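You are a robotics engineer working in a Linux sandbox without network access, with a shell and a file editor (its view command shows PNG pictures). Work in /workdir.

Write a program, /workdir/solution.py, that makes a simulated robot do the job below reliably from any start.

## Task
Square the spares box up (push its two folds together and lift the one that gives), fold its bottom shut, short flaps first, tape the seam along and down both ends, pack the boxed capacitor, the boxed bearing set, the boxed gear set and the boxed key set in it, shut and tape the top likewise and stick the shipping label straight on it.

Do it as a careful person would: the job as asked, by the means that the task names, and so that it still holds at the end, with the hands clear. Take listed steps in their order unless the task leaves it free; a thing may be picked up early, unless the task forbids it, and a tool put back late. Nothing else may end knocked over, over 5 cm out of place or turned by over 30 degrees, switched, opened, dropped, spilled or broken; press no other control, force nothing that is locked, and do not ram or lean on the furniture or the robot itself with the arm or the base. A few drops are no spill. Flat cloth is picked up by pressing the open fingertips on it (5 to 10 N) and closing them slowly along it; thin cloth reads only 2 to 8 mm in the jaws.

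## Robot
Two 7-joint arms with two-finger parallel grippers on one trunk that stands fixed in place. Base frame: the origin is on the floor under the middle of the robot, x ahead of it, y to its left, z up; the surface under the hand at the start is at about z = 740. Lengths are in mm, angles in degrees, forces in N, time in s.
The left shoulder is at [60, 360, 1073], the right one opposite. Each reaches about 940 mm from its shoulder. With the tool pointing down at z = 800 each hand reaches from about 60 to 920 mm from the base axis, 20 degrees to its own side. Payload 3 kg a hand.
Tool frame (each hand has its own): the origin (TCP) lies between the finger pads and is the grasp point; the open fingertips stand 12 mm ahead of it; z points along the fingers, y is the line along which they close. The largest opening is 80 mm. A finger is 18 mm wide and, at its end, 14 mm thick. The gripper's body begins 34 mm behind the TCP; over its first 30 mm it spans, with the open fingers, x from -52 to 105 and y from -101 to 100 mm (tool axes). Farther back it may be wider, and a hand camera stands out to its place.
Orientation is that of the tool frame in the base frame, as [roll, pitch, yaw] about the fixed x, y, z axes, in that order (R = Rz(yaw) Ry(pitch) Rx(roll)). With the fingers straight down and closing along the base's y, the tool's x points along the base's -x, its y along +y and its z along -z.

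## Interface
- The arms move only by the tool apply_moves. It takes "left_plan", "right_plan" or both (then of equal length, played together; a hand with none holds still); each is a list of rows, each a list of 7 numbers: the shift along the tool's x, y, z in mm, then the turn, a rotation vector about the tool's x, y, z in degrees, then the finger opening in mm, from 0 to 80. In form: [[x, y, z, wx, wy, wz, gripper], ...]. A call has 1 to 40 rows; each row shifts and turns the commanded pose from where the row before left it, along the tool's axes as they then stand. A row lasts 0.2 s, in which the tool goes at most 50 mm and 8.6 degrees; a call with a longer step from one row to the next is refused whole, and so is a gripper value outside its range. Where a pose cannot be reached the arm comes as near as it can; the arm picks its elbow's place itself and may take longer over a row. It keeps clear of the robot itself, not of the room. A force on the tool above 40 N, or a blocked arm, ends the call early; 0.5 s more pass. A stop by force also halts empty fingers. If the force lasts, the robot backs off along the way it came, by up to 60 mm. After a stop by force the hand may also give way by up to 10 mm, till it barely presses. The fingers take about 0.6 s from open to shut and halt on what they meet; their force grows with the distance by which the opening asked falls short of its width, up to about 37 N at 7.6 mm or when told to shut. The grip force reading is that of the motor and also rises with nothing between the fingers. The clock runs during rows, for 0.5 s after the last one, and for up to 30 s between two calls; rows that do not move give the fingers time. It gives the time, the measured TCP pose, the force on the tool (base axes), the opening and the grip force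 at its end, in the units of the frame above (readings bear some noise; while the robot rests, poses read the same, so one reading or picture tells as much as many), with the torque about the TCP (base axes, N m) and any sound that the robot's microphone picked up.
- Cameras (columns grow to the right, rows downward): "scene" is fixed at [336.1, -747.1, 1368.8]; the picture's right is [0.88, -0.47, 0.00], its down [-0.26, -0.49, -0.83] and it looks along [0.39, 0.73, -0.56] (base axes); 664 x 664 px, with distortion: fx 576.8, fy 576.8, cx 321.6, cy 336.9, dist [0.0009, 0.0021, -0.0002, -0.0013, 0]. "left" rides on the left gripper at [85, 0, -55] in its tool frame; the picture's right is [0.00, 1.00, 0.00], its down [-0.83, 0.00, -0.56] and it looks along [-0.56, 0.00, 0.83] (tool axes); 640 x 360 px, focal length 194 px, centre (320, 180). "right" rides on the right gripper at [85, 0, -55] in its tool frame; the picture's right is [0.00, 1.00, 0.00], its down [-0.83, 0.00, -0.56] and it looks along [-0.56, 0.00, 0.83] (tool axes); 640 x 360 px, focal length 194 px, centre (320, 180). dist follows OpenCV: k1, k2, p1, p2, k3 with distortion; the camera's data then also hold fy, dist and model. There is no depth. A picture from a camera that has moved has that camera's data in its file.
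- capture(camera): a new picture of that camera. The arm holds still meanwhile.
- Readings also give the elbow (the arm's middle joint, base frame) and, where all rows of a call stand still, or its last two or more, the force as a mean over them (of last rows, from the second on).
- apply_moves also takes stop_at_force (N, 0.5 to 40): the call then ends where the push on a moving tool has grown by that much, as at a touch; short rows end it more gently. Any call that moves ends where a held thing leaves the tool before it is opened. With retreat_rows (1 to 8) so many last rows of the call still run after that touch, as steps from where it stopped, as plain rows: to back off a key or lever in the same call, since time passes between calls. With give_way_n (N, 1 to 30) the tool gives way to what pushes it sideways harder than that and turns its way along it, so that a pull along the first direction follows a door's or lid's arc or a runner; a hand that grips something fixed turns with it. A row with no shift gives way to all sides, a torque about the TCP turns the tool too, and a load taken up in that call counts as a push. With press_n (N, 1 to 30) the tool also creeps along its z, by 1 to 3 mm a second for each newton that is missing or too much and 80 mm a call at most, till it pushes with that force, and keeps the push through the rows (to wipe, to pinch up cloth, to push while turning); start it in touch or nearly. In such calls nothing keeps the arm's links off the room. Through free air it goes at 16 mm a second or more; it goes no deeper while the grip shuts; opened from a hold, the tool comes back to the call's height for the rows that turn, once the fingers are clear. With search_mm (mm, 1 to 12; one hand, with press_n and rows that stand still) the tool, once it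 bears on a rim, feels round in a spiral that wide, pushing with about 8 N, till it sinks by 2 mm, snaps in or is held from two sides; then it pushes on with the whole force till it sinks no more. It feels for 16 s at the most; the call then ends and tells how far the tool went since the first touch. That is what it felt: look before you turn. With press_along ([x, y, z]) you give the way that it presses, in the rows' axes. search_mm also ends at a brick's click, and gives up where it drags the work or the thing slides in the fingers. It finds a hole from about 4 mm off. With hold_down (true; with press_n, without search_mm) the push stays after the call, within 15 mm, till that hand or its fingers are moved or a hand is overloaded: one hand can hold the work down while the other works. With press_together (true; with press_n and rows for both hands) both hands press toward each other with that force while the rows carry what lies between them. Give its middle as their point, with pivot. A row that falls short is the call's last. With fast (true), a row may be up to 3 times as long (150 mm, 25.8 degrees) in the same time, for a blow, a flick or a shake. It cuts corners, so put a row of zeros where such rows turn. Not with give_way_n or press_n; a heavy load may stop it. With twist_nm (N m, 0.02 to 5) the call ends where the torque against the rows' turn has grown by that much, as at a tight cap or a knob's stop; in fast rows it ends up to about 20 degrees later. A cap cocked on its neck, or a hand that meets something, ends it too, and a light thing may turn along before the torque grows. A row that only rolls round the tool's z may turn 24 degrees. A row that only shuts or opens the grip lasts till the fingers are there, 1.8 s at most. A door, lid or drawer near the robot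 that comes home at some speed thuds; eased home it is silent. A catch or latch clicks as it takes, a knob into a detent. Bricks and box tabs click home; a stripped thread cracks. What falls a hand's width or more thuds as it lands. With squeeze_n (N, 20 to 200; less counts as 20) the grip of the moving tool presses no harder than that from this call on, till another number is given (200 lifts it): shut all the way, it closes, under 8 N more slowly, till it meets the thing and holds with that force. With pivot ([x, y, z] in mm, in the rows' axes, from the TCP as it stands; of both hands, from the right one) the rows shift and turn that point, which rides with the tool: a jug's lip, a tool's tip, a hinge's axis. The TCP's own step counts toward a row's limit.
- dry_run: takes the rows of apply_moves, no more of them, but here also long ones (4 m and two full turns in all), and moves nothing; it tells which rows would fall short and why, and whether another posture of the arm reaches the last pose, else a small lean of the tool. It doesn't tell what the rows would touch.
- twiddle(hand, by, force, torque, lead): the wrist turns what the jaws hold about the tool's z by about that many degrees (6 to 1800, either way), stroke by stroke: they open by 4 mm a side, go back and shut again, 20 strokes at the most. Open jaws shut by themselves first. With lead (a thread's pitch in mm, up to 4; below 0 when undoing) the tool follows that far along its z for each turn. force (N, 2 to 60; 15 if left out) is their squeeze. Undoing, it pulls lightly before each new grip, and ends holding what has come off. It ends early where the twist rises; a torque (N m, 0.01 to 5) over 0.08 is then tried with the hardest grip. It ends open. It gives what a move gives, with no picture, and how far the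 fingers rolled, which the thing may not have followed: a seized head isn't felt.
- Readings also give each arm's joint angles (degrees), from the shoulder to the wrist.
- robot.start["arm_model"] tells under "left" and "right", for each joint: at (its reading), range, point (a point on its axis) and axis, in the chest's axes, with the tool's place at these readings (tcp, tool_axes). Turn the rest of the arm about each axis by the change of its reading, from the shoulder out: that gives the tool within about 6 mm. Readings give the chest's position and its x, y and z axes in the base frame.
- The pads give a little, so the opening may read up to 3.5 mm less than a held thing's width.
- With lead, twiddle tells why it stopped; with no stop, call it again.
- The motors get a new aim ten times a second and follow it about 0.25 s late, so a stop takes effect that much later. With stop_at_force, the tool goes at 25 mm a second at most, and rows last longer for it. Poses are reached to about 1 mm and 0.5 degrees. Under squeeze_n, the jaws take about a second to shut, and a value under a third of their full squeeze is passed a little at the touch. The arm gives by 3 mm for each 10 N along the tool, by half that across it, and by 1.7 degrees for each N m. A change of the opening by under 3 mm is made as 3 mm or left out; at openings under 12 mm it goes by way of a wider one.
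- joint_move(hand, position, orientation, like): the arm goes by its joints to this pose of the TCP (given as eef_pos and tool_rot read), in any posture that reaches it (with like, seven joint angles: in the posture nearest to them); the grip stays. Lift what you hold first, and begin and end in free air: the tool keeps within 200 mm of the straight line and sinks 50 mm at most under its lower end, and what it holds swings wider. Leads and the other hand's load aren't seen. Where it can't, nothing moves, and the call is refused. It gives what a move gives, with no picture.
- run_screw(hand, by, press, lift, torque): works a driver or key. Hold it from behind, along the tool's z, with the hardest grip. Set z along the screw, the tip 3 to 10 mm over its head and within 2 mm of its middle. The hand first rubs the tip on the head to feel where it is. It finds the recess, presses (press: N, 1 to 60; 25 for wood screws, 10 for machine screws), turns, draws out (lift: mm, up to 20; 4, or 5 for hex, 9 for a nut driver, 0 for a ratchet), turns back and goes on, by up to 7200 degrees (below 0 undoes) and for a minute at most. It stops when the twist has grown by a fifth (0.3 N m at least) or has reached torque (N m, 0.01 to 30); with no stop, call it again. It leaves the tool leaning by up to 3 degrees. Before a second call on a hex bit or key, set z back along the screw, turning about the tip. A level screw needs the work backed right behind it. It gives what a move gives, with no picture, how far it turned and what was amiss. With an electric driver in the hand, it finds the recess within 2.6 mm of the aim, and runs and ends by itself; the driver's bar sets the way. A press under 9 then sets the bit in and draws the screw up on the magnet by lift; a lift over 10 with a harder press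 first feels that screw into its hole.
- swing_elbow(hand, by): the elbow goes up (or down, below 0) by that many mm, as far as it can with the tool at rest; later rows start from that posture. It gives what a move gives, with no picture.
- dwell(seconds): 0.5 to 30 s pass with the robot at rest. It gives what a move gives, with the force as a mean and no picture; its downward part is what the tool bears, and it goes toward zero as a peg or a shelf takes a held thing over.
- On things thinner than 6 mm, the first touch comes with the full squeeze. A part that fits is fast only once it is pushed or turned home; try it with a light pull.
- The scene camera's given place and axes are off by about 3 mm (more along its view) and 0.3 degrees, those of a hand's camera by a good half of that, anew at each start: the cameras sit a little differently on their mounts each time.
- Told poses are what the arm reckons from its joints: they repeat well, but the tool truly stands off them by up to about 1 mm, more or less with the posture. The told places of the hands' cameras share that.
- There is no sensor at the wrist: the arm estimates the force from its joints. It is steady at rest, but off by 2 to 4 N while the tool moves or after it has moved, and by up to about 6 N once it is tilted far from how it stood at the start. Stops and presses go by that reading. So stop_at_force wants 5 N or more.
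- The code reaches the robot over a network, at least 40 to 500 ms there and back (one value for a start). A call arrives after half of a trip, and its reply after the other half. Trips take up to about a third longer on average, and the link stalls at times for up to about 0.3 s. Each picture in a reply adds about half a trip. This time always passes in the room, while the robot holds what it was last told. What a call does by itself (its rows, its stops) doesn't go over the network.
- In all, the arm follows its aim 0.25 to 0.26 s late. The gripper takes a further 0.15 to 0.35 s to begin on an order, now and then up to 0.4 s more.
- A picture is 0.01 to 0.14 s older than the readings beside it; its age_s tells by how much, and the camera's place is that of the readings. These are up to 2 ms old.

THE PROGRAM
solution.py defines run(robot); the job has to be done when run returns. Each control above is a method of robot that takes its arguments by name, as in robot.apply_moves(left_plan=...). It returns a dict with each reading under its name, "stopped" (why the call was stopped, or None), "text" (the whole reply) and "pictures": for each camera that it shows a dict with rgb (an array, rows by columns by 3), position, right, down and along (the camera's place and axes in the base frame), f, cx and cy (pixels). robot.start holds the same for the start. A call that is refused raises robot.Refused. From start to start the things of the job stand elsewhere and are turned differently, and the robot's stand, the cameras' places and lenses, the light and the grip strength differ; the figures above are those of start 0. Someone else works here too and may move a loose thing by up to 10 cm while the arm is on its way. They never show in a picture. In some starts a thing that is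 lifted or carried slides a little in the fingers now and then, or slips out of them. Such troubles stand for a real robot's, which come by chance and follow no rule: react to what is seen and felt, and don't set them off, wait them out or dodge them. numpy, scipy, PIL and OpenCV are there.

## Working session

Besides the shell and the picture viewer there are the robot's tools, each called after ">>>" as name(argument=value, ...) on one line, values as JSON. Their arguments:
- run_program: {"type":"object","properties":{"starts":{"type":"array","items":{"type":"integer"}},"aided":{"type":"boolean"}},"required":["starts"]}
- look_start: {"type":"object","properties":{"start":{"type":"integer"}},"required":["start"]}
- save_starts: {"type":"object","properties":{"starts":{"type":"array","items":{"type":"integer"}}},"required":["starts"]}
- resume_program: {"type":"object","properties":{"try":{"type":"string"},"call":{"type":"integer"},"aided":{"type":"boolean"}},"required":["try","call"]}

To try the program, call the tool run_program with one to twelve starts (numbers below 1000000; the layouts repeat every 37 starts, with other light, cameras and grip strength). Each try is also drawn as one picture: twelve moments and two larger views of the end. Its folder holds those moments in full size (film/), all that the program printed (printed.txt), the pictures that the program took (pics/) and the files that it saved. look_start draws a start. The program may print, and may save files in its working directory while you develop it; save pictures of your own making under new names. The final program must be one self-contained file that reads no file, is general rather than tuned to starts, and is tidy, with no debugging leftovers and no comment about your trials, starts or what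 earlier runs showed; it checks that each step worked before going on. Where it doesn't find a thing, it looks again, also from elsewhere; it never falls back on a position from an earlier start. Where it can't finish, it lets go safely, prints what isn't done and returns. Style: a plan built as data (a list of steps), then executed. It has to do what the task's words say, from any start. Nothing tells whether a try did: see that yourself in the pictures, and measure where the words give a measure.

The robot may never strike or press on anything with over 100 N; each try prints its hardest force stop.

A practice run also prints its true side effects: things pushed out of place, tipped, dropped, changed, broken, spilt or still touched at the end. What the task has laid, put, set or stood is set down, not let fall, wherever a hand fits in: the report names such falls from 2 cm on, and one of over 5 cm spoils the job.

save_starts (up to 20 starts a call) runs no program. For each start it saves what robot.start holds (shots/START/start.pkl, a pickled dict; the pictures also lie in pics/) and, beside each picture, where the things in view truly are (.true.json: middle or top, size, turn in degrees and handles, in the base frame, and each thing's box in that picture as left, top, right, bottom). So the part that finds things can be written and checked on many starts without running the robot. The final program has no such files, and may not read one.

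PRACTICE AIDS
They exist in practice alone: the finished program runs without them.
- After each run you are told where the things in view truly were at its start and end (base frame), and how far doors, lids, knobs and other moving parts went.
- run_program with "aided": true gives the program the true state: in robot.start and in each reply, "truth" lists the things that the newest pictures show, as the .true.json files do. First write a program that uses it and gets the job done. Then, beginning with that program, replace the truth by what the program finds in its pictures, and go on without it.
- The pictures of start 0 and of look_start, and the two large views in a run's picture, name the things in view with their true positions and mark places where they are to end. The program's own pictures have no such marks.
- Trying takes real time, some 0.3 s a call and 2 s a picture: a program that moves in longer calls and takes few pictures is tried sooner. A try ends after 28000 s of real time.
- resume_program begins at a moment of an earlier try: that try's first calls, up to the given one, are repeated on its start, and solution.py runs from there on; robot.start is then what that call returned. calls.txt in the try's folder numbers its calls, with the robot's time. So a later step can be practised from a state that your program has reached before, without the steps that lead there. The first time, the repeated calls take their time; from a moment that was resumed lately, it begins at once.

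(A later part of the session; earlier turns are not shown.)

```bash
cd /workdir && cat src/60_box.py src/70_flaps.py
```

```text
# ---------------------------------------------------------------------------- squaring the box up

def drag_flat_box(arms, box, goal):
    """Press the flat box with both hands, slide it to a place and turn it there."""
    line = Frame(box.x, box.y, -90 - (goal.yaw - box.yaw) / 2)
    there = Frame(goal.x, goal.y, line.yaw)

    def press(frame, hand, height):
        outward, lean = -SIDE[hand] * frame.u, 12 * ramp(span(hand, line.at(up=50), -Z), 690, 740)
        return tips_at(frame.at(0, -45, height) + 100 * outward, leaning(outward, lean), outward, 40)

    arms.travel_both(lambda hand: press(line, hand, 90))
    arms.both(lambda hand: [press(line, hand, 20)], step=25)
    arms.both(lambda hand: [press(line, hand, 6)], step=4, rest=1)
    path = [there.moved(by=angle) for angle in steps(0, goal.yaw - box.yaw, 6)]
    arms.both(lambda hand: [press(frame, hand, 6) for frame in path], step=14)
    arms.both(lambda hand: [press(path[-1], hand, 30)], step=15)


def place_flat_box(bench):
    """Bring the flat box to lie across the table, bottom flaps toward the robot, with room at its folds."""
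    for _ in range(7):
        box = bench.see_flat_box().facing(-90, 360)
        goal = bench.flat_spot(box)
        if abs(box.yaw + 90) < 6 and box.distance(goal) < 22:
            return
        drag_flat_box(bench.arms, box, goal)
        bench.places[FLAT.name] = goal
    raise Trouble("the flat box does not follow the hands")


def fold_pushers(box, corner, roll, push):
    """Waypoints of two shut hands that hold the box by its outer folds at a corner angle.

    At roll 0 the box rests on its short wall, at 1 the folds are level, at 2 it rests on its long wall.
    """
    long, short = 2 * HALF_LONG, 2 * HALF_WIDE
    level = np.degrees(np.arctan2(long * sin(corner), short + long * cos(corner)))
    tilt = np.interp(roll, [0, 1, 2], [0, level, corner])
    foot = box.at(HALF_LONG - HALF_WIDE, 0, CARD + 1 + 2 * min(roll, 2 - roll))
    folds = {"left": foot + long * (Z * sin(corner - tilt) - box.u * cos(corner - tilt)),
             "right": foot + short * (Z * sin(tilt) + box.u * cos(tilt))}
    inward = unit(folds["right"] - folds["left"]) * (push - 1.4 * CARD * min(1.41, 1 / cos(corner / 2)) * sin(corner / 2))
    leans = {"left": np.clip((corner - 60) * 0.5, 0, 36), "right": np.clip((corner - 90) * 0.3, 0, 10)}
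    waypoints = {}
    for hand in HANDS:
        outward = -SIDE[hand] * box.u
        camera, _, fingers = tool(leaning(outward, leans[hand]), outward).T
        waypoints[hand] = tips_at(folds[hand] + SIDE[hand] * inward + 3 * fingers + 9 * camera, fingers, camera, 0)
    return waypoints


def open_box(bench):
    """Push the folds together, lift the one that gives and bend the creases past square."""
    arms = bench.arms
    place_flat_box(bench)
    box = bench.box

    def follow(states, **options):
        arms.both(lambda hand: [fold_pushers(box, *state)[hand] for state in states], **options)

    apart = fold_pushers(box, 0, 0, -11)
    arms.travel_both(lambda hand: shifted(apart[hand], 90 * Z, 0))
    arms.both(lambda hand: [shifted(apart[hand], 18 * Z)], step=25)
    if arms.both(lambda hand: [apart[hand]], step=4, stop_at_force=12):
        raise Trouble("a hand met something beside the flat box")
    follow([(0, 0, 7)], step=3, rest=2)
    follow([(corner, 0, 8) for corner in range(2, 17, 2)], step=6, rest=2)
    follow([(corner, ramp(corner, 16, 46), 8 - 5 * ramp(corner, 16, 50)) for corner in range(18, 131, 4)], step=12)
    arms.wait(6)
    follow([(corner, 2 - ramp(corner, 40, 90), 3) for corner in range(126, 39, -4)], step=15)
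    arms.both(lambda hand: [shifted(arms.aim[hand], -SIDE[hand] * 40 * box.u)], step=10)
    bench.box = box.moved(-25)


def is_open(bench):
    return bench.see_box(corner=(30, 55)).corner > 30


def pinch(box, hand, mid, opening=None, lift=0.0, corner=90.0, along=85.0, lean=0.0, spread=0.0):
    """The waypoint at which a hand holds a long flap of the standing box near its upper corner."""
    side, slant = SIDE[hand], HALF_WIDE + CARD / 2
    hinge = box.at(side * (slant * cos(corner) - along), side * slant * sin(corner), mid + LONG_HINGE)
    bend = turn(box.u, -side * spread)
    axes = bend @ tool(leaning(-side * box.u, lean), -side * box.u)
    return hinge + bend @ Z * (FLAP - 6 + lift), axes, opening


def check_pinch(arms, hands):
    for hand in hands:
        if not 1.2 < arms.width(hand) < 6:
            raise Trouble(f"the {hand} hand does not hold its flap")


def stand_box(bench):
    """Take the lying box by its upper long flap and stand it on its top flaps."""
    arms, box, corner = bench.arms, bench.box, bench.form.corner
    goal, lying, standing = bench.spot(lengthwise=False), LYING.mid(bench.form), BOTTOM_UP.mid(bench.form)

    def hold(share, lift=0.0, opening=None):
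        frame = box.toward(goal, share)
        position, axes, _ = pinch(frame, "left", 0, lift=lift, corner=corner, along=92)
        tip = turn(frame.u, 90 * (1 - share))
        height = np.interp(share, [0, 0.2, 0.8, 1], [lying, 165, 165, standing + 8])
        return frame.at(up=height) + tip @ (position - frame.at()), turn(frame.u, -14 * (1 - share)) @ tip @ axes, opening

    arms.travel({"left": shifted(hold(0, 45), 70 * Z, 45), "right": parked("right")})
    arms.go("left", hold(0, 45), step=25)
    if arms.go("left", hold(0), step=5, stop_at_force=10):
        raise Trouble("the hand met the flap instead of taking it")
    arms.grip(["left"], 0)
    check_pinch(arms, ["left"])
    arms.go("left", *[hold(share) for share in steps(0.1, 1, 0.1)], step=20, spin=5, rest=2)
    check_pinch(arms, ["left"])
    arms.go("left", shifted(hold(1), -8 * Z), step=3, rest=1)
    arms.grip(["left"], 40)
    bench.box = goal


def is_standing(bench):
    bench.see_box(stance=BOTTOM_UP, corner=(55, 75))
    return bench.stance == BOTTOM_UP


def take_flaps(bench, ahead, **stance):
    """Pinch both long flaps of the standing box; ahead gives for each hand where it will take its flap."""
    arms, spread = bench.arms, {"left": -bench.form.left, "right": -bench.form.right}

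    def hold(hand, opening=None, lift=0.0):
        return pinch(bench.box, hand, bench.mid, opening, lift, bench.form.corner, spread=max(0, spread[hand]), **stance)

    arms.travel_both(lambda hand: hold(hand, 50, 45), ahead=lambda hand: [hold(hand), *ahead(hand)])
    if arms.both(lambda hand: [hold(hand)], step=5, stop_at_force=10):
        raise Trouble("a hand met a flap instead of taking it")
    arms.grip(HANDS, 0)
    check_pinch(arms, HANDS)


def release_flaps(arms):
    arms.grip(HANDS, 44)
    arms.both(lambda hand: [shifted(arms.aim[hand], -45 * arms.aim[hand][1][:, 2])], step=25)


def square_box(bench):
    """Bend the standing box past square by its long flaps, so that it stays square."""
    arms, stance = bench.arms, {"along": 92, "lean": 15}
    start, goal, corner = bench.box, bench.spot(lengthwise=False), bench.form.corner
    farthest = 132 if corner < 90 else 75

    def hold(box, corner, hand):
        return pinch(box, hand, bench.mid, corner=corner, **stance)

    take_flaps(bench, lambda hand: [hold(goal, farthest, hand)], **stance)
    arms.both(lambda hand: [hold(start.toward(goal, share), corner + (farthest - corner) * share, hand)
                            for share in steps(0, 1, 0.08)], step=10, rest=10)
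    arms.both(lambda hand: [hold(goal, angle, hand) for angle in steps(farthest, 90, 6)], step=10, rest=2)
    release_flaps(arms)
    bench.box = goal


def is_square(bench):
    return abs(bench.see_box(corner=(70, 90)).corner - 90) < 3


def slide_box(bench, goal, spreads=()):
    """Take the standing box by its long flaps, set these upright, slide the box to a place and spread them there."""
    arms = bench.arms
    bench.box = start = bench.box.facing(-45)
    take_flaps(bench, lambda hand: [pinch(start, hand, bench.mid)] + [pinch(goal, hand, bench.mid, spread=angle)
                                                                      for angle in (0, *spreads)])
    arms.both(lambda hand: [pinch(start, hand, bench.mid, corner=bench.form.corner)], step=7, spin=5)
    arms.both(lambda hand: [pinch(start.toward(goal, share), hand, bench.mid) for share in steps(0, 1, 0.06)],
              step=15, rest=1)
    bench.box = goal
    for first, last in zip((0, *spreads), spreads):
        arms.both(lambda hand: [pinch(goal, hand, bench.mid, spread=angle) for angle in steps(first, last, 5)],
                  step=7, rest=12 if last > first else 1)
    release_flaps(arms)


def turn_box(bench, lengthwise):
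    slide_box(bench, bench.spot(lengthwise))


def is_turned(bench, lengthwise):
    bench.see_box(right=(0, -20), left=(0, -20))
    goal = bench.spot(lengthwise)
    return abs(wrap(bench.box.yaw - goal.yaw, 180)) < 6 and bench.box.distance(goal) < 18


def turn_over(bench):
    """Clamp the box between both hands, by its long walls, and roll it end over end."""
    arms, box = bench.arms, bench.box.facing(0)
    grip_height, height = 97.0, bench.mid + LID + 1

    def clamp(hand, angle, gap, lift):
        inward, camera, lean = -SIDE[hand] * box.v, turn(box.v, angle) @ -Z, 11 * cos(angle)
        up = (HALF_LONG + CARD) * sin(angle) + max(grip_height * cos(angle), (grip_height - height) * cos(angle))
        tips = box.at(up=up + lift) - inward * (HALF_WIDE + CARD + 7 * abs(sin(lean)) + gap)
        return tips_at(tips, inward * cos(lean) + camera * sin(lean), camera, 80)

    arms.travel_both(lambda hand: clamp(hand, 0, 45, 120))
    if arms.both(lambda hand: [clamp(hand, 0, 20, 30), clamp(hand, 0, 10, 0)], step=25):
        raise Trouble("a hand met something beside the box")
    arms.both(lambda hand: [clamp(hand, 0, -4, 0)], step=4, rest=2)
    arms.both(lambda hand: [clamp(hand, angle, -4, 12) for angle in range(0, 181, 6)], step=15)
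    arms.both(lambda hand: [clamp(hand, 180, -4, -2)], step=3, rest=2)
    arms.both(lambda hand: [clamp(hand, 180, 20, 0), clamp(hand, 180, 60, 200)], step=25)


def is_upright(bench):
    bench.see_box(stance=UPRIGHT)
    return bench.stance == UPRIGHT


# ---------------------------------------------------------------------------- folding and taping

def arc(start, end, radius, clearance):
    """Places (inward, up) from a hinge for a fingertip that folds its flap through some angles."""
    return [(radius * sin(angle) - clearance * cos(angle), radius * cos(angle) + clearance * sin(angle))
            for angle in steps(start, end, 10)]


def fold_short_flaps(bench):
    """Fold both short flaps at once, well past level, so that they spring back less."""
    arms, box = bench.arms, bench.box.facing(-90)

    def tip(hand, inward, up):
        outward = -SIDE[hand] * box.u
        point = box.at(up=bench.mid + SHORT_HINGE + up) + outward * (HALF_LONG - inward)
        return tips_at(point, leaning(outward, 48), -box.v, 0)

    arms.travel_both(lambda hand: tip(hand, -60, 110))
    arms.both(lambda hand: [tip(hand, -36, 45)], step=25)
    arms.both(lambda hand: [tip(hand, *place) for place in arc(-15, 116, 42, 10)], step=10, rest=2)
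    arms.wait(15)
    arms.both(lambda hand: [tip(hand, 20, 40), tip(hand, -10, 110)], step=25)


def are_short_flaps_in(bench):
    return bench.see_box(short=(0, 65)).short > 22


def long_flap_tip(bench, hand, inward, up, lean=55, opening=50):
    """The waypoint of a hand at a place (inward, up) from the hinge of the long flap on its side."""
    outward = SIDE[hand] * bench.box.v
    point = bench.box.at(up=bench.mid + LONG_HINGE + up) + outward * (HALF_WIDE - inward)
    return tips_at(point, leaning(outward, lean), outward, opening)


def fold_right_flap(bench):
    """Hold both short flaps down with the open left hand and fold the first long flap over them."""
    arms, left, right = bench.arms, *(partial(long_flap_tip, bench, hand) for hand in HANDS)
    arms.travel({"left": left(27, 110, 0, 80), "right": right(-70, 130)})
    arms.move({"left": [left(27, 40, 0, 80)], "right": [right(-50, 58)]}, step=25)
    arms.go("left", left(27, -10, 0, 80), step=8)
    arms.go("left", left(27, -27, 0, 80), step=4)
    arms.go("right", *[right(*place) for place in arc(-25, 85, 58, 9)], step=6, rest=2)
    arms.go("left", left(27, 110, 0, 80), step=25)
    arms.go("right", right(10, 50), right(-30, 130), step=25)


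def is_right_flap_in(bench):
    return bench.see_box(short=(85,), right=(5, 45)).right > 30


def fold_left_flap(bench):
    """Hold the box by pressing the first long flap shut, and fold the second one."""
    arms, left, right = bench.arms, *(partial(long_flap_tip, bench, hand) for hand in HANDS)
    arms.travel({"left": left(-70, 130), "right": right(35, 110, 0)})
    arms.move({"left": [left(-50, 58)], "right": [right(35, 45, 0)]}, step=25)
    arms.go("right", right(35, 12, 0), step=8)
    arms.go("right", right(35, -3, 0), step=3, rest=2)
    arms.go("left", *[left(*place) for place in arc(-25, 85, 58, 9)], left(50, 8), step=6, rest=10)
    arms.move({"left": [left(10, 50), left(-30, 130)], "right": [right(20, 60, 0), right(-30, 130, 0)]}, step=25)


def is_left_flap_in(bench):
    return bench.see_box(short=(85,), right=(50,), left=(5, 50)).left > 30


def gun_grip(gun, lift=0.0, opening=None):
    return gun.at(*GUN_GRIP, GUN_GRIP_HEIGHT + lift), tool(-Z, -gun.u), opening


def resting_place(bench, gun):
    """Where the gun goes after use: where it lay, or just beside that if the hand needs the room for the label."""
    feeder = bench.places[FEEDER.name]
    along, across, _ = feeder.local(gun.at(*GUN_HUB))
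    shift = np.clip(across + 95, 0, bench.gun_leeway) * (along > -280)
    bench.gun_leeway -= shift
    return Frame(*(gun.at() - shift * feeder.v)[:2], gun.yaw)


def take_gun(bench):
    gun = bench.see(GUN, "right", lambda gun: [shifted(gun_grip(gun, 130), 25 * gun.u, 80), gun_grip(gun)])
    bench.gun_home = bench.gun_home or resting_place(bench, gun)
    bench.arms.go("right", gun_grip(gun, 55, 56), step=25)
    bench.take("right", GUN.name, gun_grip(gun), Load(GUN_HANDLE_WIDTH, gun_grip(bench.gun_home)), 200)
    bench.arms.go("right", gun_grip(gun, 150), step=15)


def put_gun_back(bench):
    bench.put_back("right")
    bench.places[GUN.name], bench.gun_home = bench.gun_home, None


def return_gun(bench):
    """Fetch the tape gun if it has slipped from the hand on its way."""
    if bench.gun_home:
        take_gun(bench)
        put_gun_back(bench)


def is_gun_back(bench):
    return bench.gun_home is None


class Strip:
    """One strip of tape: up the far end, along the seam and down the near end of the box.

    The right hand leads the gun's roller a little into the card, and the arm's give makes the pressure.
    The left hand holds the long flaps shut.
    """

    END, TOP = HALF_LONG + CARD + ROLLER, LONG_HINGE + CARD + ROLLER
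    STEEP, SHALLOW = 100, 36
    LEVER = np.array([GUN_GRIP[0] - GUN_ROLLER[0], GUN_ROLLER[1] - GUN_GRIP[1], 0.0])

    def __init__(self, bench):
        self.arms, self.box, self.mid = bench.arms, bench.box.facing(0), bench.mid
        self.aside = self.box.at(60, -300, CLEAR), tool(self.box.v, -self.box.u), None
        self.lead = np.zeros(3)
        self.unloaded = None

    def roller(self, along, up, pitch):
        axes = tool(self.box.v, Z * sin(pitch) - self.box.u * cos(pitch))
        return self.box.at(along, 0, self.mid + up) + self.lead - axes @ self.LEVER, axes, None

    def roll(self, *places, **options):
        self.arms.go("right", *[self.roller(*place) for place in places], **options)

    def hover(self, *places):
        """Move free of the card, and note what the arm feels there."""
        self.roll(*places, step=6, rest=2)
        self.unloaded = self.arms.force("right")

    def lay(self, places, normal, push, give):
        """Roll through places, leading the roller so deep that it pushes with a force (give is in mm per N)."""
        felt = 0.0
        for place in places:
            for _ in range(2 if felt > push / 2 else 7):
                self.roll(place, step=6, rest=3)
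                felt = (self.arms.force("right") - self.unloaded) @ normal
                self.lead -= normal * np.clip((push - felt) * give, -4, 4)
                if felt > 0.78 * push:
                    break
            if felt < 1.5 or abs(self.lead @ normal) > 28:
                raise Trouble("the roller does not bear on the box")

    def astride(self, up, across=0.0):
        return tips_at(self.box.at(-60, across, self.mid + LID + up), leaning(-self.box.u, 10), -self.box.u, 60)

    def beside(self, up, along=20.0, across=57.0):
        return tips_at(self.box.at(along, across, self.mid + LID + up), leaning(self.box.v, 33), self.box.v, 70)

    def shut_flaps(self):
        self.arms.travel({"left": self.astride(110)})
        self.arms.go("left", self.astride(14), step=15)
        self.arms.go("left", self.astride(-3), step=3)

    def far_end(self):
        self.arms.go("right", self.aside, self.roller(150, 105, self.STEEP - 8), self.roller(143, 25, self.STEEP), spin=6, step=30)
        self.hover((self.END + 10, 9, self.STEEP))
        self.lay([(self.END, up, self.STEEP) for up in steps(9, 46, 13)], self.box.u, 5.3, 1.0)
        self.hover((self.END + 4, 56, self.STEEP), (self.END + 4, self.TOP + 7, self.STEEP),
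                   (HALF_LONG + 3, self.TOP + 7, self.STEEP))

    def seam(self):
        def places(*alongs):
            return [(along, self.TOP, np.interp(along, [-95, 60], [self.SHALLOW, self.STEEP])) for along in alongs]

        self.lay(places(HALF_LONG + 3, 90, 65), Z, 8, 0.35)
        self.arms.go("left", self.astride(30), self.astride(40, 120), self.beside(40, 0, 100), self.beside(15), step=25)
        self.arms.go("left", self.beside(-3), step=4, rest=2)
        self.lead = Z * self.lead[2]
        self.lay(places(*steps(45, -106, 20)), Z, 7, 0.4)

    def near_end(self):
        self.roll((-106, self.TOP + 8, self.SHALLOW), (-self.END - 12, self.TOP + 8, self.SHALLOW), step=6)
        self.lead += 4 * Z
        self.hover((-self.END - 12, 45, self.SHALLOW))
        self.lay([(-self.END, up, self.SHALLOW) for up in steps(45, 13, 12)], -self.box.u, 5.3, 1.0)

    def cut(self):
        """Draw the gun away and tip it, so that the tape parts on its blade."""
        self.roll((-self.END - 20, 13, self.SHALLOW), step=5)
        self.lead *= 0
        self.roll((-150, 25, 45), (-155, 70, 48), step=20)

    def withdraw(self):
        arms = self.arms
        position, axes, _ = arms.aim["right"]
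        low = self.mid + 140 - self.box.local(position + axes @ self.LEVER)[2]
        arms.go("right", shifted(arms.aim["right"], max(0, low) * Z), step=25)
        arms.go("left", shifted(arms.aim["left"], 45 * Z), self.beside(120, 0, 200), step=30)
        arms.go("right", self.aside, spin=6, step=35)


def tape_seam(bench):
    strip = Strip(bench)
    take_gun(bench)
    try:
        for stage in (strip.shut_flaps, strip.far_end, strip.seam, strip.near_end, strip.cut):
            stage()
    finally:
        strip.withdraw()
    put_gun_back(bench)


def is_taped(bench):
    """Tape shows on both sides of the seam, all along it and well down both ends."""
    arms, lid = bench.arms, bench.mid + LID
    bench.see_box(short=(90,), right=(55, 90), left=(55, 90))
    box = bench.box.facing(0)
    for hand, other in (HANDS, HANDS[::-1]):
        end = -SIDE[hand] * (HALF_LONG + CARD)
        arms.park(other)
        view, = arms.peer({hand: (box.at(1.3 * end, SIDE[hand] * 15, lid + 115), tool(-Z, end * box.u), 80)})
        line = [(along, lid) for along in steps(0, 0.95 * end, 10)] + [(end, lid - down) for down in steps(10, 40, 5)]
        warmth = view.read(view.warmth, box.place([
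            [(along, across, up) for across in (-10, 10, -48, 48)] for along, up in line]))
        if not np.nanmin(warmth[:, :2].mean(axis=1)) > np.nanmedian(warmth[:, 2:]) + 0.22:
            return False
    arms.park(hand)
    return True
```

```bash
cd /workdir && cat src/80_pack.py src/85_label.py src/90_plan.py; cat dev/build.sh; cat dev/ev.sh; ls dev; ls runs | tail -30
```

```text
# ---------------------------------------------------------------------------- packing

def open_wide(bench):
    """Slide the box near the parts and bend its long flaps outward, out of the hand's way."""
    slide_box(bench, bench.packing_spot(), spreads=(62, 38))


def is_wide_open(bench):
    form = bench.see_box(right=(-35, 0), left=(-35, 0))
    return max(form.right, form.left) < -27


def part_grip(bench, carton, place):
    """The waypoint that holds a carton by its upper edges near one end, leaning as far as the reach demands."""
    arms, (length, _, height) = bench.arms, carton.size
    inward = unit((SHOULDER["left"] - place.at()) * (1, 1, 0))
    options = []
    for camera, lean in product((place.u, -place.u), (0, 7, 14, 21)):
        axes = turn(np.cross(Z, inward), lean) @ tool(leaning(-camera, 5), camera)
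        grip = tips_at(place.at(up=carton.foot + height - 10) + camera * (length / 2 - 10), axes[:, 2], axes[:, 0])
        cramped = bench.box.holds(grip[0] + 105 * camera, 2 * HALF_LONG + 60, 2 * HALF_WIDE + 130)
        effort = arms.models["left"].posture([grip], [grip], np.inf)[1] + lean / 3 + angle_between(arms.aim["left"][1], axes) / 30
        options.append((effort + 30 * cramped, grip))
    return min(options, key=lambda option: option[0])[1]


def take_part(bench, part):
    arms = bench.arms
    carton, place = bench.see_part(part, lambda carton, place: shifted(part_grip(bench, carton, place), 120 * Z, 80))
    grip, width = part_grip(bench, carton, place), carton.size[1]
    arms.go("left", shifted(grip, 35 * Z, min(80, width + 24)), step=25)
    bench.take("left", part.name, grip, Load(width, grip), 20)
    arms.go("left", shifted(grip, 60 * Z), step=15)


def lower_part(bench, part):
    """Go down the middle of the box, tip the hand toward the part's quarter and set the part down there."""
    arms, box = bench.arms, bench.box.facing(PACKING_YAW)
    camera = -part.across * box.v

    def slot(up, tipped=0.0, across=8.0):
        axes = turn(box.v, -part.along * 14 * tipped) @ tool(leaning(-camera, 5), camera)
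        return box.at(part.along * 17 * tipped, part.across * across, up), axes, None

    way_in = [slot(225), slot(120), slot(105, 0.5), slot(90, 1), slot(75, 1, 13)]
    arms.travel({"left": way_in[0]})
    if not bench.holds("left"):
        raise Trouble(f"the {part.name} has left the hand")
    if arms.go("left", *way_in[1:], step=5, spin=2, stop_at_force=9):
        raise Trouble("the hand met the box on its way in")
    arms.go("left", slot(62, 1, 16), slot(51, 1, 16), step=2, stop_at_force=5)
    bench.release("left", 9)
    arms.go("left", *way_in[:0:-1], step=6)
    arms.go("left", way_in[0], step=20)


def pack(bench, part):
    bench.arms.park("right")
    take_part(bench, part)
    bench.watch_box("right")
    lower_part(bench, part)


def is_packed(bench, part):
    bench.see_box()
    return any(bench.box.holds(blob, 2 * HALF_LONG, 2 * HALF_WIDE + 20)
               for view in bench.views for blob in blobs(view, view.tinted(part.colour), 30, 100))


# ---------------------------------------------------------------------------- labelling

def label_grip(frame, along, across, up, pitch, opening=None):
    """The waypoint of the right hand, pointing along a frame and down, with its jaws one above the other."""
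    return frame.at(along, across, up), tool(frame.u * cos(pitch) - Z * sin(pitch), -frame.v), opening


def take_label(bench):
    """Pinch the end of the label that juts from the feeder, and peel it off upward."""
    arms = bench.arms
    arms.park("left")
    arms.headroom = 255

    def pinch_at(label, back, up, opening=None):
        return label_grip(label, 9 - LABEL_LONG / 2 - back, 0, LABEL_HEIGHT + up, 34, opening)

    label = bench.see(FEEDER, "right", lambda label: [label_grip(label, -90, 0, LABEL_HEIGHT + 130, 50, 80),
                                                      pinch_at(label, 40, 130), pinch_at(label, 0, 0), pinch_at(label, 30, 180)])
    grip = partial(pinch_at, label)
    arms.go("right", grip(40, 130, 30), grip(28, 50), step=25)
    if arms.go("right", grip(26, 18), grip(0, 0), step=5, stop_at_force=8):
        raise Trouble("the hand met something at the feeder")
    arms.go("right", grip(0, 0, 20), grip(0, 3, 14), grip(0, 8, 8), grip(0, 14, 0), grip(0, 17), step=3, rest=4)
    arms.go("right", grip(0, 70), step=5)
    arms.go("right", grip(30, 180), step=12)
    bench.loads["right"] = Load(1)


def is_label_taken(bench):
    view = bench.arms.look("right")
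    _, quality = fit([(view, view.label())], LABEL, bench.places[FEEDER.name], (110, 110), 30, 8)
    return bench.holds("right") and quality < 0.7


def lay_label(bench):
    """Let the label's free end down on the lid, hold it there and draw the fingers off the other end."""
    arms, box, lid = bench.arms, bench.box.facing(0), bench.mid + LID + 2
    above, down, off, away = (
        [label_grip(box, along, LABEL_ACROSS, lid + up, pitch) for along, up, pitch in stage]
        for stage in ([(-7, 150, 42), (-7, 105, 42)],
                      [(-7, 88, 42), (-9, 78, 42), (-22, 65, 42), (-32, 50, 45), (-38, 35, 48)],
                      [(-47, 42, 48), (-64, 56, 48)],
                      [(-110, 110, 48), (-130, 150, 48)]))

    def left(along, up, across=LABEL_ACROSS + 10):
        return tips_at(box.at(along, across, lid + up), leaning(unit(box.u + 3.3 * box.v), 31), box.v, 0)

    arms.travel({"right": above[0]}, ahead=lambda _: above + down + off + away)
    arms.travel({"left": left(45, 110, 110)})
    arms.go("right", *above, step=25)
    arms.go("right", *down, step=3)
    arms.go("left", left(48, 60, 60), left(43, 20), step=20)
    arms.go("left", left(43, -5), step=3, rest=1)
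    bench.release("right", 11)
    arms.go("right", *off, step=2)
    arms.go("right", *away, step=20)
    arms.park("right")
    for along in (0, -43):
        arms.go("left", shifted(arms.aim["left"], 20 * Z), left(along, 15), step=15)
        arms.go("left", left(along, -5), step=4, rest=1)
    arms.go("left", shifted(arms.aim["left"], 40 * Z), step=10)


def stick_label(bench):
    if bench.holds("right"):
        bench.watch_box("left")
        lay_label(bench)


def is_labelled(bench):
    """The label lies wholly on the lid, and straight."""
    bench.see_box()
    box, shape = bench.box.facing(0), [rectangle(LABEL_LONG, LABEL_WIDE, bench.mid + LID)]
    evidence = [(view, view.label()) for view in bench.views]
    label, quality = fit(evidence, shape, box, (70, 70), 45)
    label = refine(evidence, lambda: shape, label)[0]
    return quality > 0.5 and abs(label.yaw - box.yaw) < 8 and box.holds(label.place(shape[0]), 232, 162)


# ---------------------------------------------------------------------------- the job

@dataclass(frozen=True)
class Step:
    """Something to do, and the look that tells whether it has been done."""
    name: str
    action: object
    check: object
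    arguments: tuple = ()
    tries: int = 3


def shutting(end):
    return [
        Step(f"fold the short {end} flaps", fold_short_flaps, are_short_flaps_in),
        Step("turn the box lengthwise", turn_box, is_turned, (True,)),
        Step(f"fold the first long {end} flap", fold_right_flap, is_right_flap_in),
        Step(f"fold the second long {end} flap", fold_left_flap, is_left_flap_in),
        Step(f"tape the {end}", tape_seam, is_taped),
        Step("put the tape gun back", return_gun, is_gun_back),
    ]


PLAN = [
    Step("find the things", survey, is_surveyed),
    Step("push the box open", open_box, is_open),
    Step("stand it bottom up", stand_box, is_standing),
    Step("square it", square_box, is_square),
    *shutting("bottom"),
    Step("turn it over", turn_over, is_upright),
    Step("open it wide", open_wide, is_wide_open),
    *[Step(f"pack the {part.name}", pack, is_packed, (part,), 4) for part in PARTS],
    Step("turn the box crosswise", turn_box, is_turned, (False,)),
    *shutting("top"),
    Step("peel the label off", take_label, is_label_taken),
    Step("stick the label on", stick_label, is_labelled),
]


def get_clear(bench):
    """Draw the hands back after trouble. What they carry is put back; the label stays in the hand."""
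    arms = bench.arms
    bench.loads = {hand: load for hand, load in bench.loads.items() if bench.holds(hand)}
    empty = [hand for hand in HANDS if hand not in bench.loads and arms.is_low(hand)]
    for hand in empty:
        arms.grip([hand], max(44, arms.width(hand)), squeeze_n=200)
    for hand in HANDS:
        with suppress(Refusal):
            if hand in empty:
                arms.go(hand, shifted(arms.aim[hand], -30 * arms.aim[hand][1][:, 2]), step=15)
            arms.rise([hand])
    for hand, load in list(bench.loads.items()):
        if load.home:
            arms.travel({hand: reachable(hand, raised(load.home, 400))})
            bench.put_back(hand)


def outcome(bench, step, deed):
    """What a deed of a step returns. After trouble the hands are cleared, and it is None."""
    try:
        return bool(deed(bench, *step.arguments))
    except Trouble as trouble:
        print(f"{step.name}: {trouble}")
    for _ in range(3):
        with suppress(Trouble):
            return get_clear(bench)


def attempt(bench, step):
    """Do a step until its check is passed. A check that meets with trouble is made again."""
    for _ in range(step.tries):
        outcome(bench, step, step.action)
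        verdicts = (outcome(bench, step, step.check) for _ in range(3))
        if next((verdict for verdict in verdicts if verdict is not None), False):
            return True
    return False


def run(robot):
    bench = Bench(robot)
    for index, step in enumerate(PLAN):
        if not attempt(bench, step):
            print("Not done:", "; ".join(left.name for left in PLAN[index:]))
            return
    print("The box is packed, taped and labelled.")
#!/bin/bash
# build.sh final | build.sh dev [stop=99] [tries=3] [resume_run resume_step] [extra.py]
cd /workdir; cat src/*.py > solution.py
if [ "$1" != final ]; then
  cat dev/harness.py >> solution.py
  R=None; [ -n "$4" ] && [ "$4" != - ] && R="('$4',$5)" && python3 -c "
import pickle,glob; d=(glob.glob('/workdir/runs/$4')+glob.glob('/workdir/runs/$4_*'))[0]; print('resume',d.split('/')[-1],'call',pickle.load(open(d+'/state_$5.pkl','rb'))['n'])"
  echo "DEV_STOP=${2:-99}; DEV_TRIES=${3:-3}; DEV_RESUME=$R" >> solution.py
  [ -n "$6" ] && cat $6 >> solution.py
fi
python3 -c "import ast;ast.parse(open('solution.py').read())"; python3 -m pyflakes solution.py 2>/dev/null | head
#!/bin/bash
# ev.sh run: notable events
for d in /workdir/runs/$1*; do echo "--- $(basename $d)"; grep -v "heard: rip$" $d/log.txt | grep "STOP\|REFUSED\|heard\|^==" | grep -v "put_back.*as much as\|lower_part.*as much as" | sed -E 's/apply_moves //; s/ +/ /g; s/\[ /[/g; s/; the commanded pose.*//; s/\| l .* STOP stopped/STOP/' | awk '/^==/{h=$0; next}{if(h){print h; h=""}; print}' | cut -c1-170; done
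__pycache__
build.sh
data.py
ed.py
ends.py
ev.sh
geo.py
harness.py
kin.py
layout.py
layouts.pkl
lib.py
log.sh
mock.py
pic.py
show.py
spots.py
tl.sh
tr.py
trace.py
vis.py
x.py
048_start8
049_start8
050_start8
051_start10
051_start16
051_start17
051_start28
051_start35
051_start5
052_start17
052_start28
052_start35
052_start5
053_start8
054_start8
055_start8
056_start15
056_start18
056_start31
056_start4
057_start13
057_start14
057_start15
057_start18
057_start21
057_start31
057_start4
057_start5
058_start13
059_start13
```

```bash
cd /workdir && cat dev/harness.py; cat dev/pic.py dev/tr.py dev/log.sh; python3 dev/pic.py 057_start4 299 305 311 313 057_start15 212 276
```

```text
# ======== DEV HARNESS
import pickle as _pk, glob as _glob, sys as _sys, json as _json
np.set_printoptions(precision=1,suppress=True,linewidth=200)
_T={}
class _Proxy:
    def __init__(s,robot,n,start):
        s._r=robot; s.n=n; s.start=start; s.Refused=robot.Refused; s.t=0; s.log=open('log.txt','w'); s.raw=open('raw.pkl','wb')
    def __getattr__(s,name):
        f=getattr(s._r,name)
        def call(**kw):
            try: r=f(**kw)
            except s.Refused as e:
                s.log.write(f'REFUSED {name} {e}\n'); s.log.flush(); print('   refused',name,str(e)[:120]); raise
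            s.n+=1; s.t=r.get('time',s.t)
            if name=='capture' and s.t!=getattr(s,'__dict__').get('tt'): _T.clear(); s.tt=s.t
            for t in r.get('truth',[]): _T[t['name'].replace('spares box ','')]=t
            who=[]; fr=_sys._getframe(1)
            while fr and len(who)<4:
                if fr.f_code.co_name not in('move','go','both','<lambda>','<dictcomp>','<listcomp>'): who.append(f'{fr.f_code.co_name}:{fr.f_lineno}')
                fr=fr.f_back
            L=f"{s.n} t{s.t} {name} {'<'.join(who[:3])}"
            if name=='capture':
                L+=' '+kw['camera']
                if 'truth' in r: _pk.dump(dict(_T),open(f'truth_{s.n}.pkl','wb'))
            elif 'left_eef_pos' in r:
                L+=''.join(f" | {h[0]} {np.array(r[h+'_eef_pos'])} F{np.array(r[h+'_ft_force'])} w{r[h+'_width']}" for h in HANDS)
            if 'left_eef_pos' in r: _pk.dump((s.n,kw,{k:v for k,v in r.items() if k!='pictures'}),s.raw); s.raw.flush()
            ex=[l for l in r['text'].split('\n') if l and not l.startswith(('time','left_','right_','chest','left joints','right joints','hardest','stops so far'))] if name!='capture' else []
            if r.get('stopped'): L+=f" STOP {r['stopped']}"
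            s.log.write(L+''.join('\n      >> '+l[:300] for l in ex)+'\n'); s.log.flush()
            return r
        return call
def _truth(bench):
    t=_T.get('spares box')
    if not t or bench.box is None: return ''
    g=lambda n:round(_T.get(n,{}).get('now',-99)); a=t['yaw']; cor=_T.get('left wall',{}).get('now',90)
    c=Frame(*t['centre'][:2],a); s=-1 if bench.stance==UPRIGHT else 1
    c=c.moved(76.75*cos(cor),0 if bench.stance==LYING else s*76.75*sin(cor)); e='top' if bench.stance==UPRIGHT else 'bottom'
    return f"e{np.array([bench.box.x-c.x,bench.box.y-c.y,wrap(bench.box.yaw-a,180)])} {np.round(astuple(bench.form)).astype(int)}/{cor} {[g(f'{w} {e} flap') for w in('left','right','front','back')]}".replace('  ',' ').replace(', ',' ')
_fit,_refine=fit,refine
def fit(*a,**k):
    r=_fit(*a,**k); _ROBOT.log.write(f'      fit {np.array(astuple(r[0]))} q{r[1]:.2f}\n'); return r
def refine(*a,**k):
    r=_refine(*a,**k); _ROBOT.log.write(f'      fit refined {np.array(astuple(r[0]))} {r[1]} q{r[2]:.2f}\n'); return r
def run(robot):
    global _ROBOT
    first=0
    if DEV_RESUME:
        d=(_glob.glob(f'/workdir/runs/{DEV_RESUME[0]}')+_glob.glob(f'/workdir/runs/{DEV_RESUME[0]}_*'))[0]; st=_pk.load(open(f'{d}/state_{DEV_RESUME[1]}.pkl','rb')); first=DEV_RESUME[1]
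        _ROBOT=_Proxy(robot,st['n'],st['start']); bench=Bench(_ROBOT); bench.arms.aim=st['aim']; bench.arms.reply=st['reply']
        def back(v): return Load(*v[1:]) if isinstance(v,tuple) and v[:1]==('Load',) else globals()[v[0]](*v[1:]) if isinstance(v,tuple) and v[:1] in(('Frame',),('Form',),('Stance',)) else Frame(*v[1:]) if isinstance(v,tuple) and v[:1]==('F',) else {k:back(x) for k,x in v.items()} if isinstance(v,dict) else v
        bench.__dict__.update(back(st['bench']))
        if 'form' not in st['bench']: bench.stance,bench.form=BOTTOM_UP,Form(90,65)
    else:
        _ROBOT=_Proxy(robot,0,robot.start); bench=Bench(_ROBOT)
    def flat(v): return (type(v).__name__,*astuple(v)) if isinstance(v,(Frame,Form,Stance,Load)) else {k:flat(x) for k,x in v.items()} if isinstance(v,dict) else v
    def save(i): _pk.dump(dict(n=_ROBOT.n,start=dict(_ROBOT.start),aim=bench.arms.aim,reply=dict(bench.arms.reply),bench=flat({k:v for k,v in bench.__dict__.items() if k not in("arms","views")})),open(f'state_{i}.pkl','wb'))
    for i,step in enumerate(PLAN):
        if i<first: continue
        save(i)
        if i>=DEV_STOP: break
        _ROBOT.log.write(f'== {i} {step.name}\n'); n0=_ROBOT.n
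        ok=attempt(bench,replace(step,tries=min(step.tries,DEV_TRIES)))
        L=f'{i}@{n0} {step.name[:14]} t{_ROBOT.t:.0f} '+_truth(bench); open('steps.txt','a').write(L+'\n')
        if not ok: print('FAILED',L); return
    save(len(PLAN)); print('end',L)
"""pic.py RUN call call ... -> v/a.png (2 columns)"""
import sys,glob
from PIL import Image
def path(run,n):
    L=[l for l in open(f'/workdir/runs/{run}/log.txt').read().split('\n') if ' capture ' in l]
    fs=sorted(glob.glob(f'/workdir/runs/{run}/pics/*.png'),key=lambda p:int(p.split('/')[-1].split('_')[0]))
    ns=[int(l.split()[0]) for l in L]; return fs[ns.index(n)+len(fs)-len(ns)]
if __name__=='__main__':
    fs=[]; run=None
    for a in sys.argv[1:]:
        if 'start' in a: run=a
        else: fs.append(path(run,int(a)))
    s=Image.new('RGB',(1280,360*((len(fs)+1)//2)))
    for i,f in enumerate(fs): im=Image.open(f); im.thumbnail((640,360)); s.paste(im,(i%2*640,i//2*360))
    s.save('/workdir/v/a.png')
import sys,glob,pickle,re
d=sorted(glob.glob('/workdir/runs/'+sys.argv[1]))[-1]; a,b=int(sys.argv[2]),int(sys.argv[3]); names=sys.argv[4:]
fs=sorted((int(re.findall(r'truth_(\d+)',f)[0]),f) for f in glob.glob(d+'/truth_*.pkl'))
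for n,f in fs:
    if a<=n<=b:
        T=pickle.load(open(f,'rb'))
        print(n,' | '.join(f"{k[:14]} {[round(x,1) for x in t['centre']]} {t.get('yaw',t.get('now'))}"+(f" now{t['now']}" if 'now' in t else '') for k,t in T.items() if any(k==x or (x.endswith('*') and x[:-1] in k) for x in names)))
#!/bin/bash
# log.sh run [from] [to] [f]: calls from..to of a run's log
d=$(ls -d /workdir/runs/$1* | tail -1)
awk -v a=${2:-0} -v b=${3:-9999} -v f=${4:-0} '/^[0-9]+ t/{n=$1} (n>=a&&n<=b){ if($1=="fit"&&f==0) next; print}' $d/log.txt | sed -E 's/apply_moves //; s/<attempt:[0-9]+//; s/<run:[0-9]+//; s/ +/ /g; s/\[ /[/g; s/\. / /g' | cut -c1-200
```

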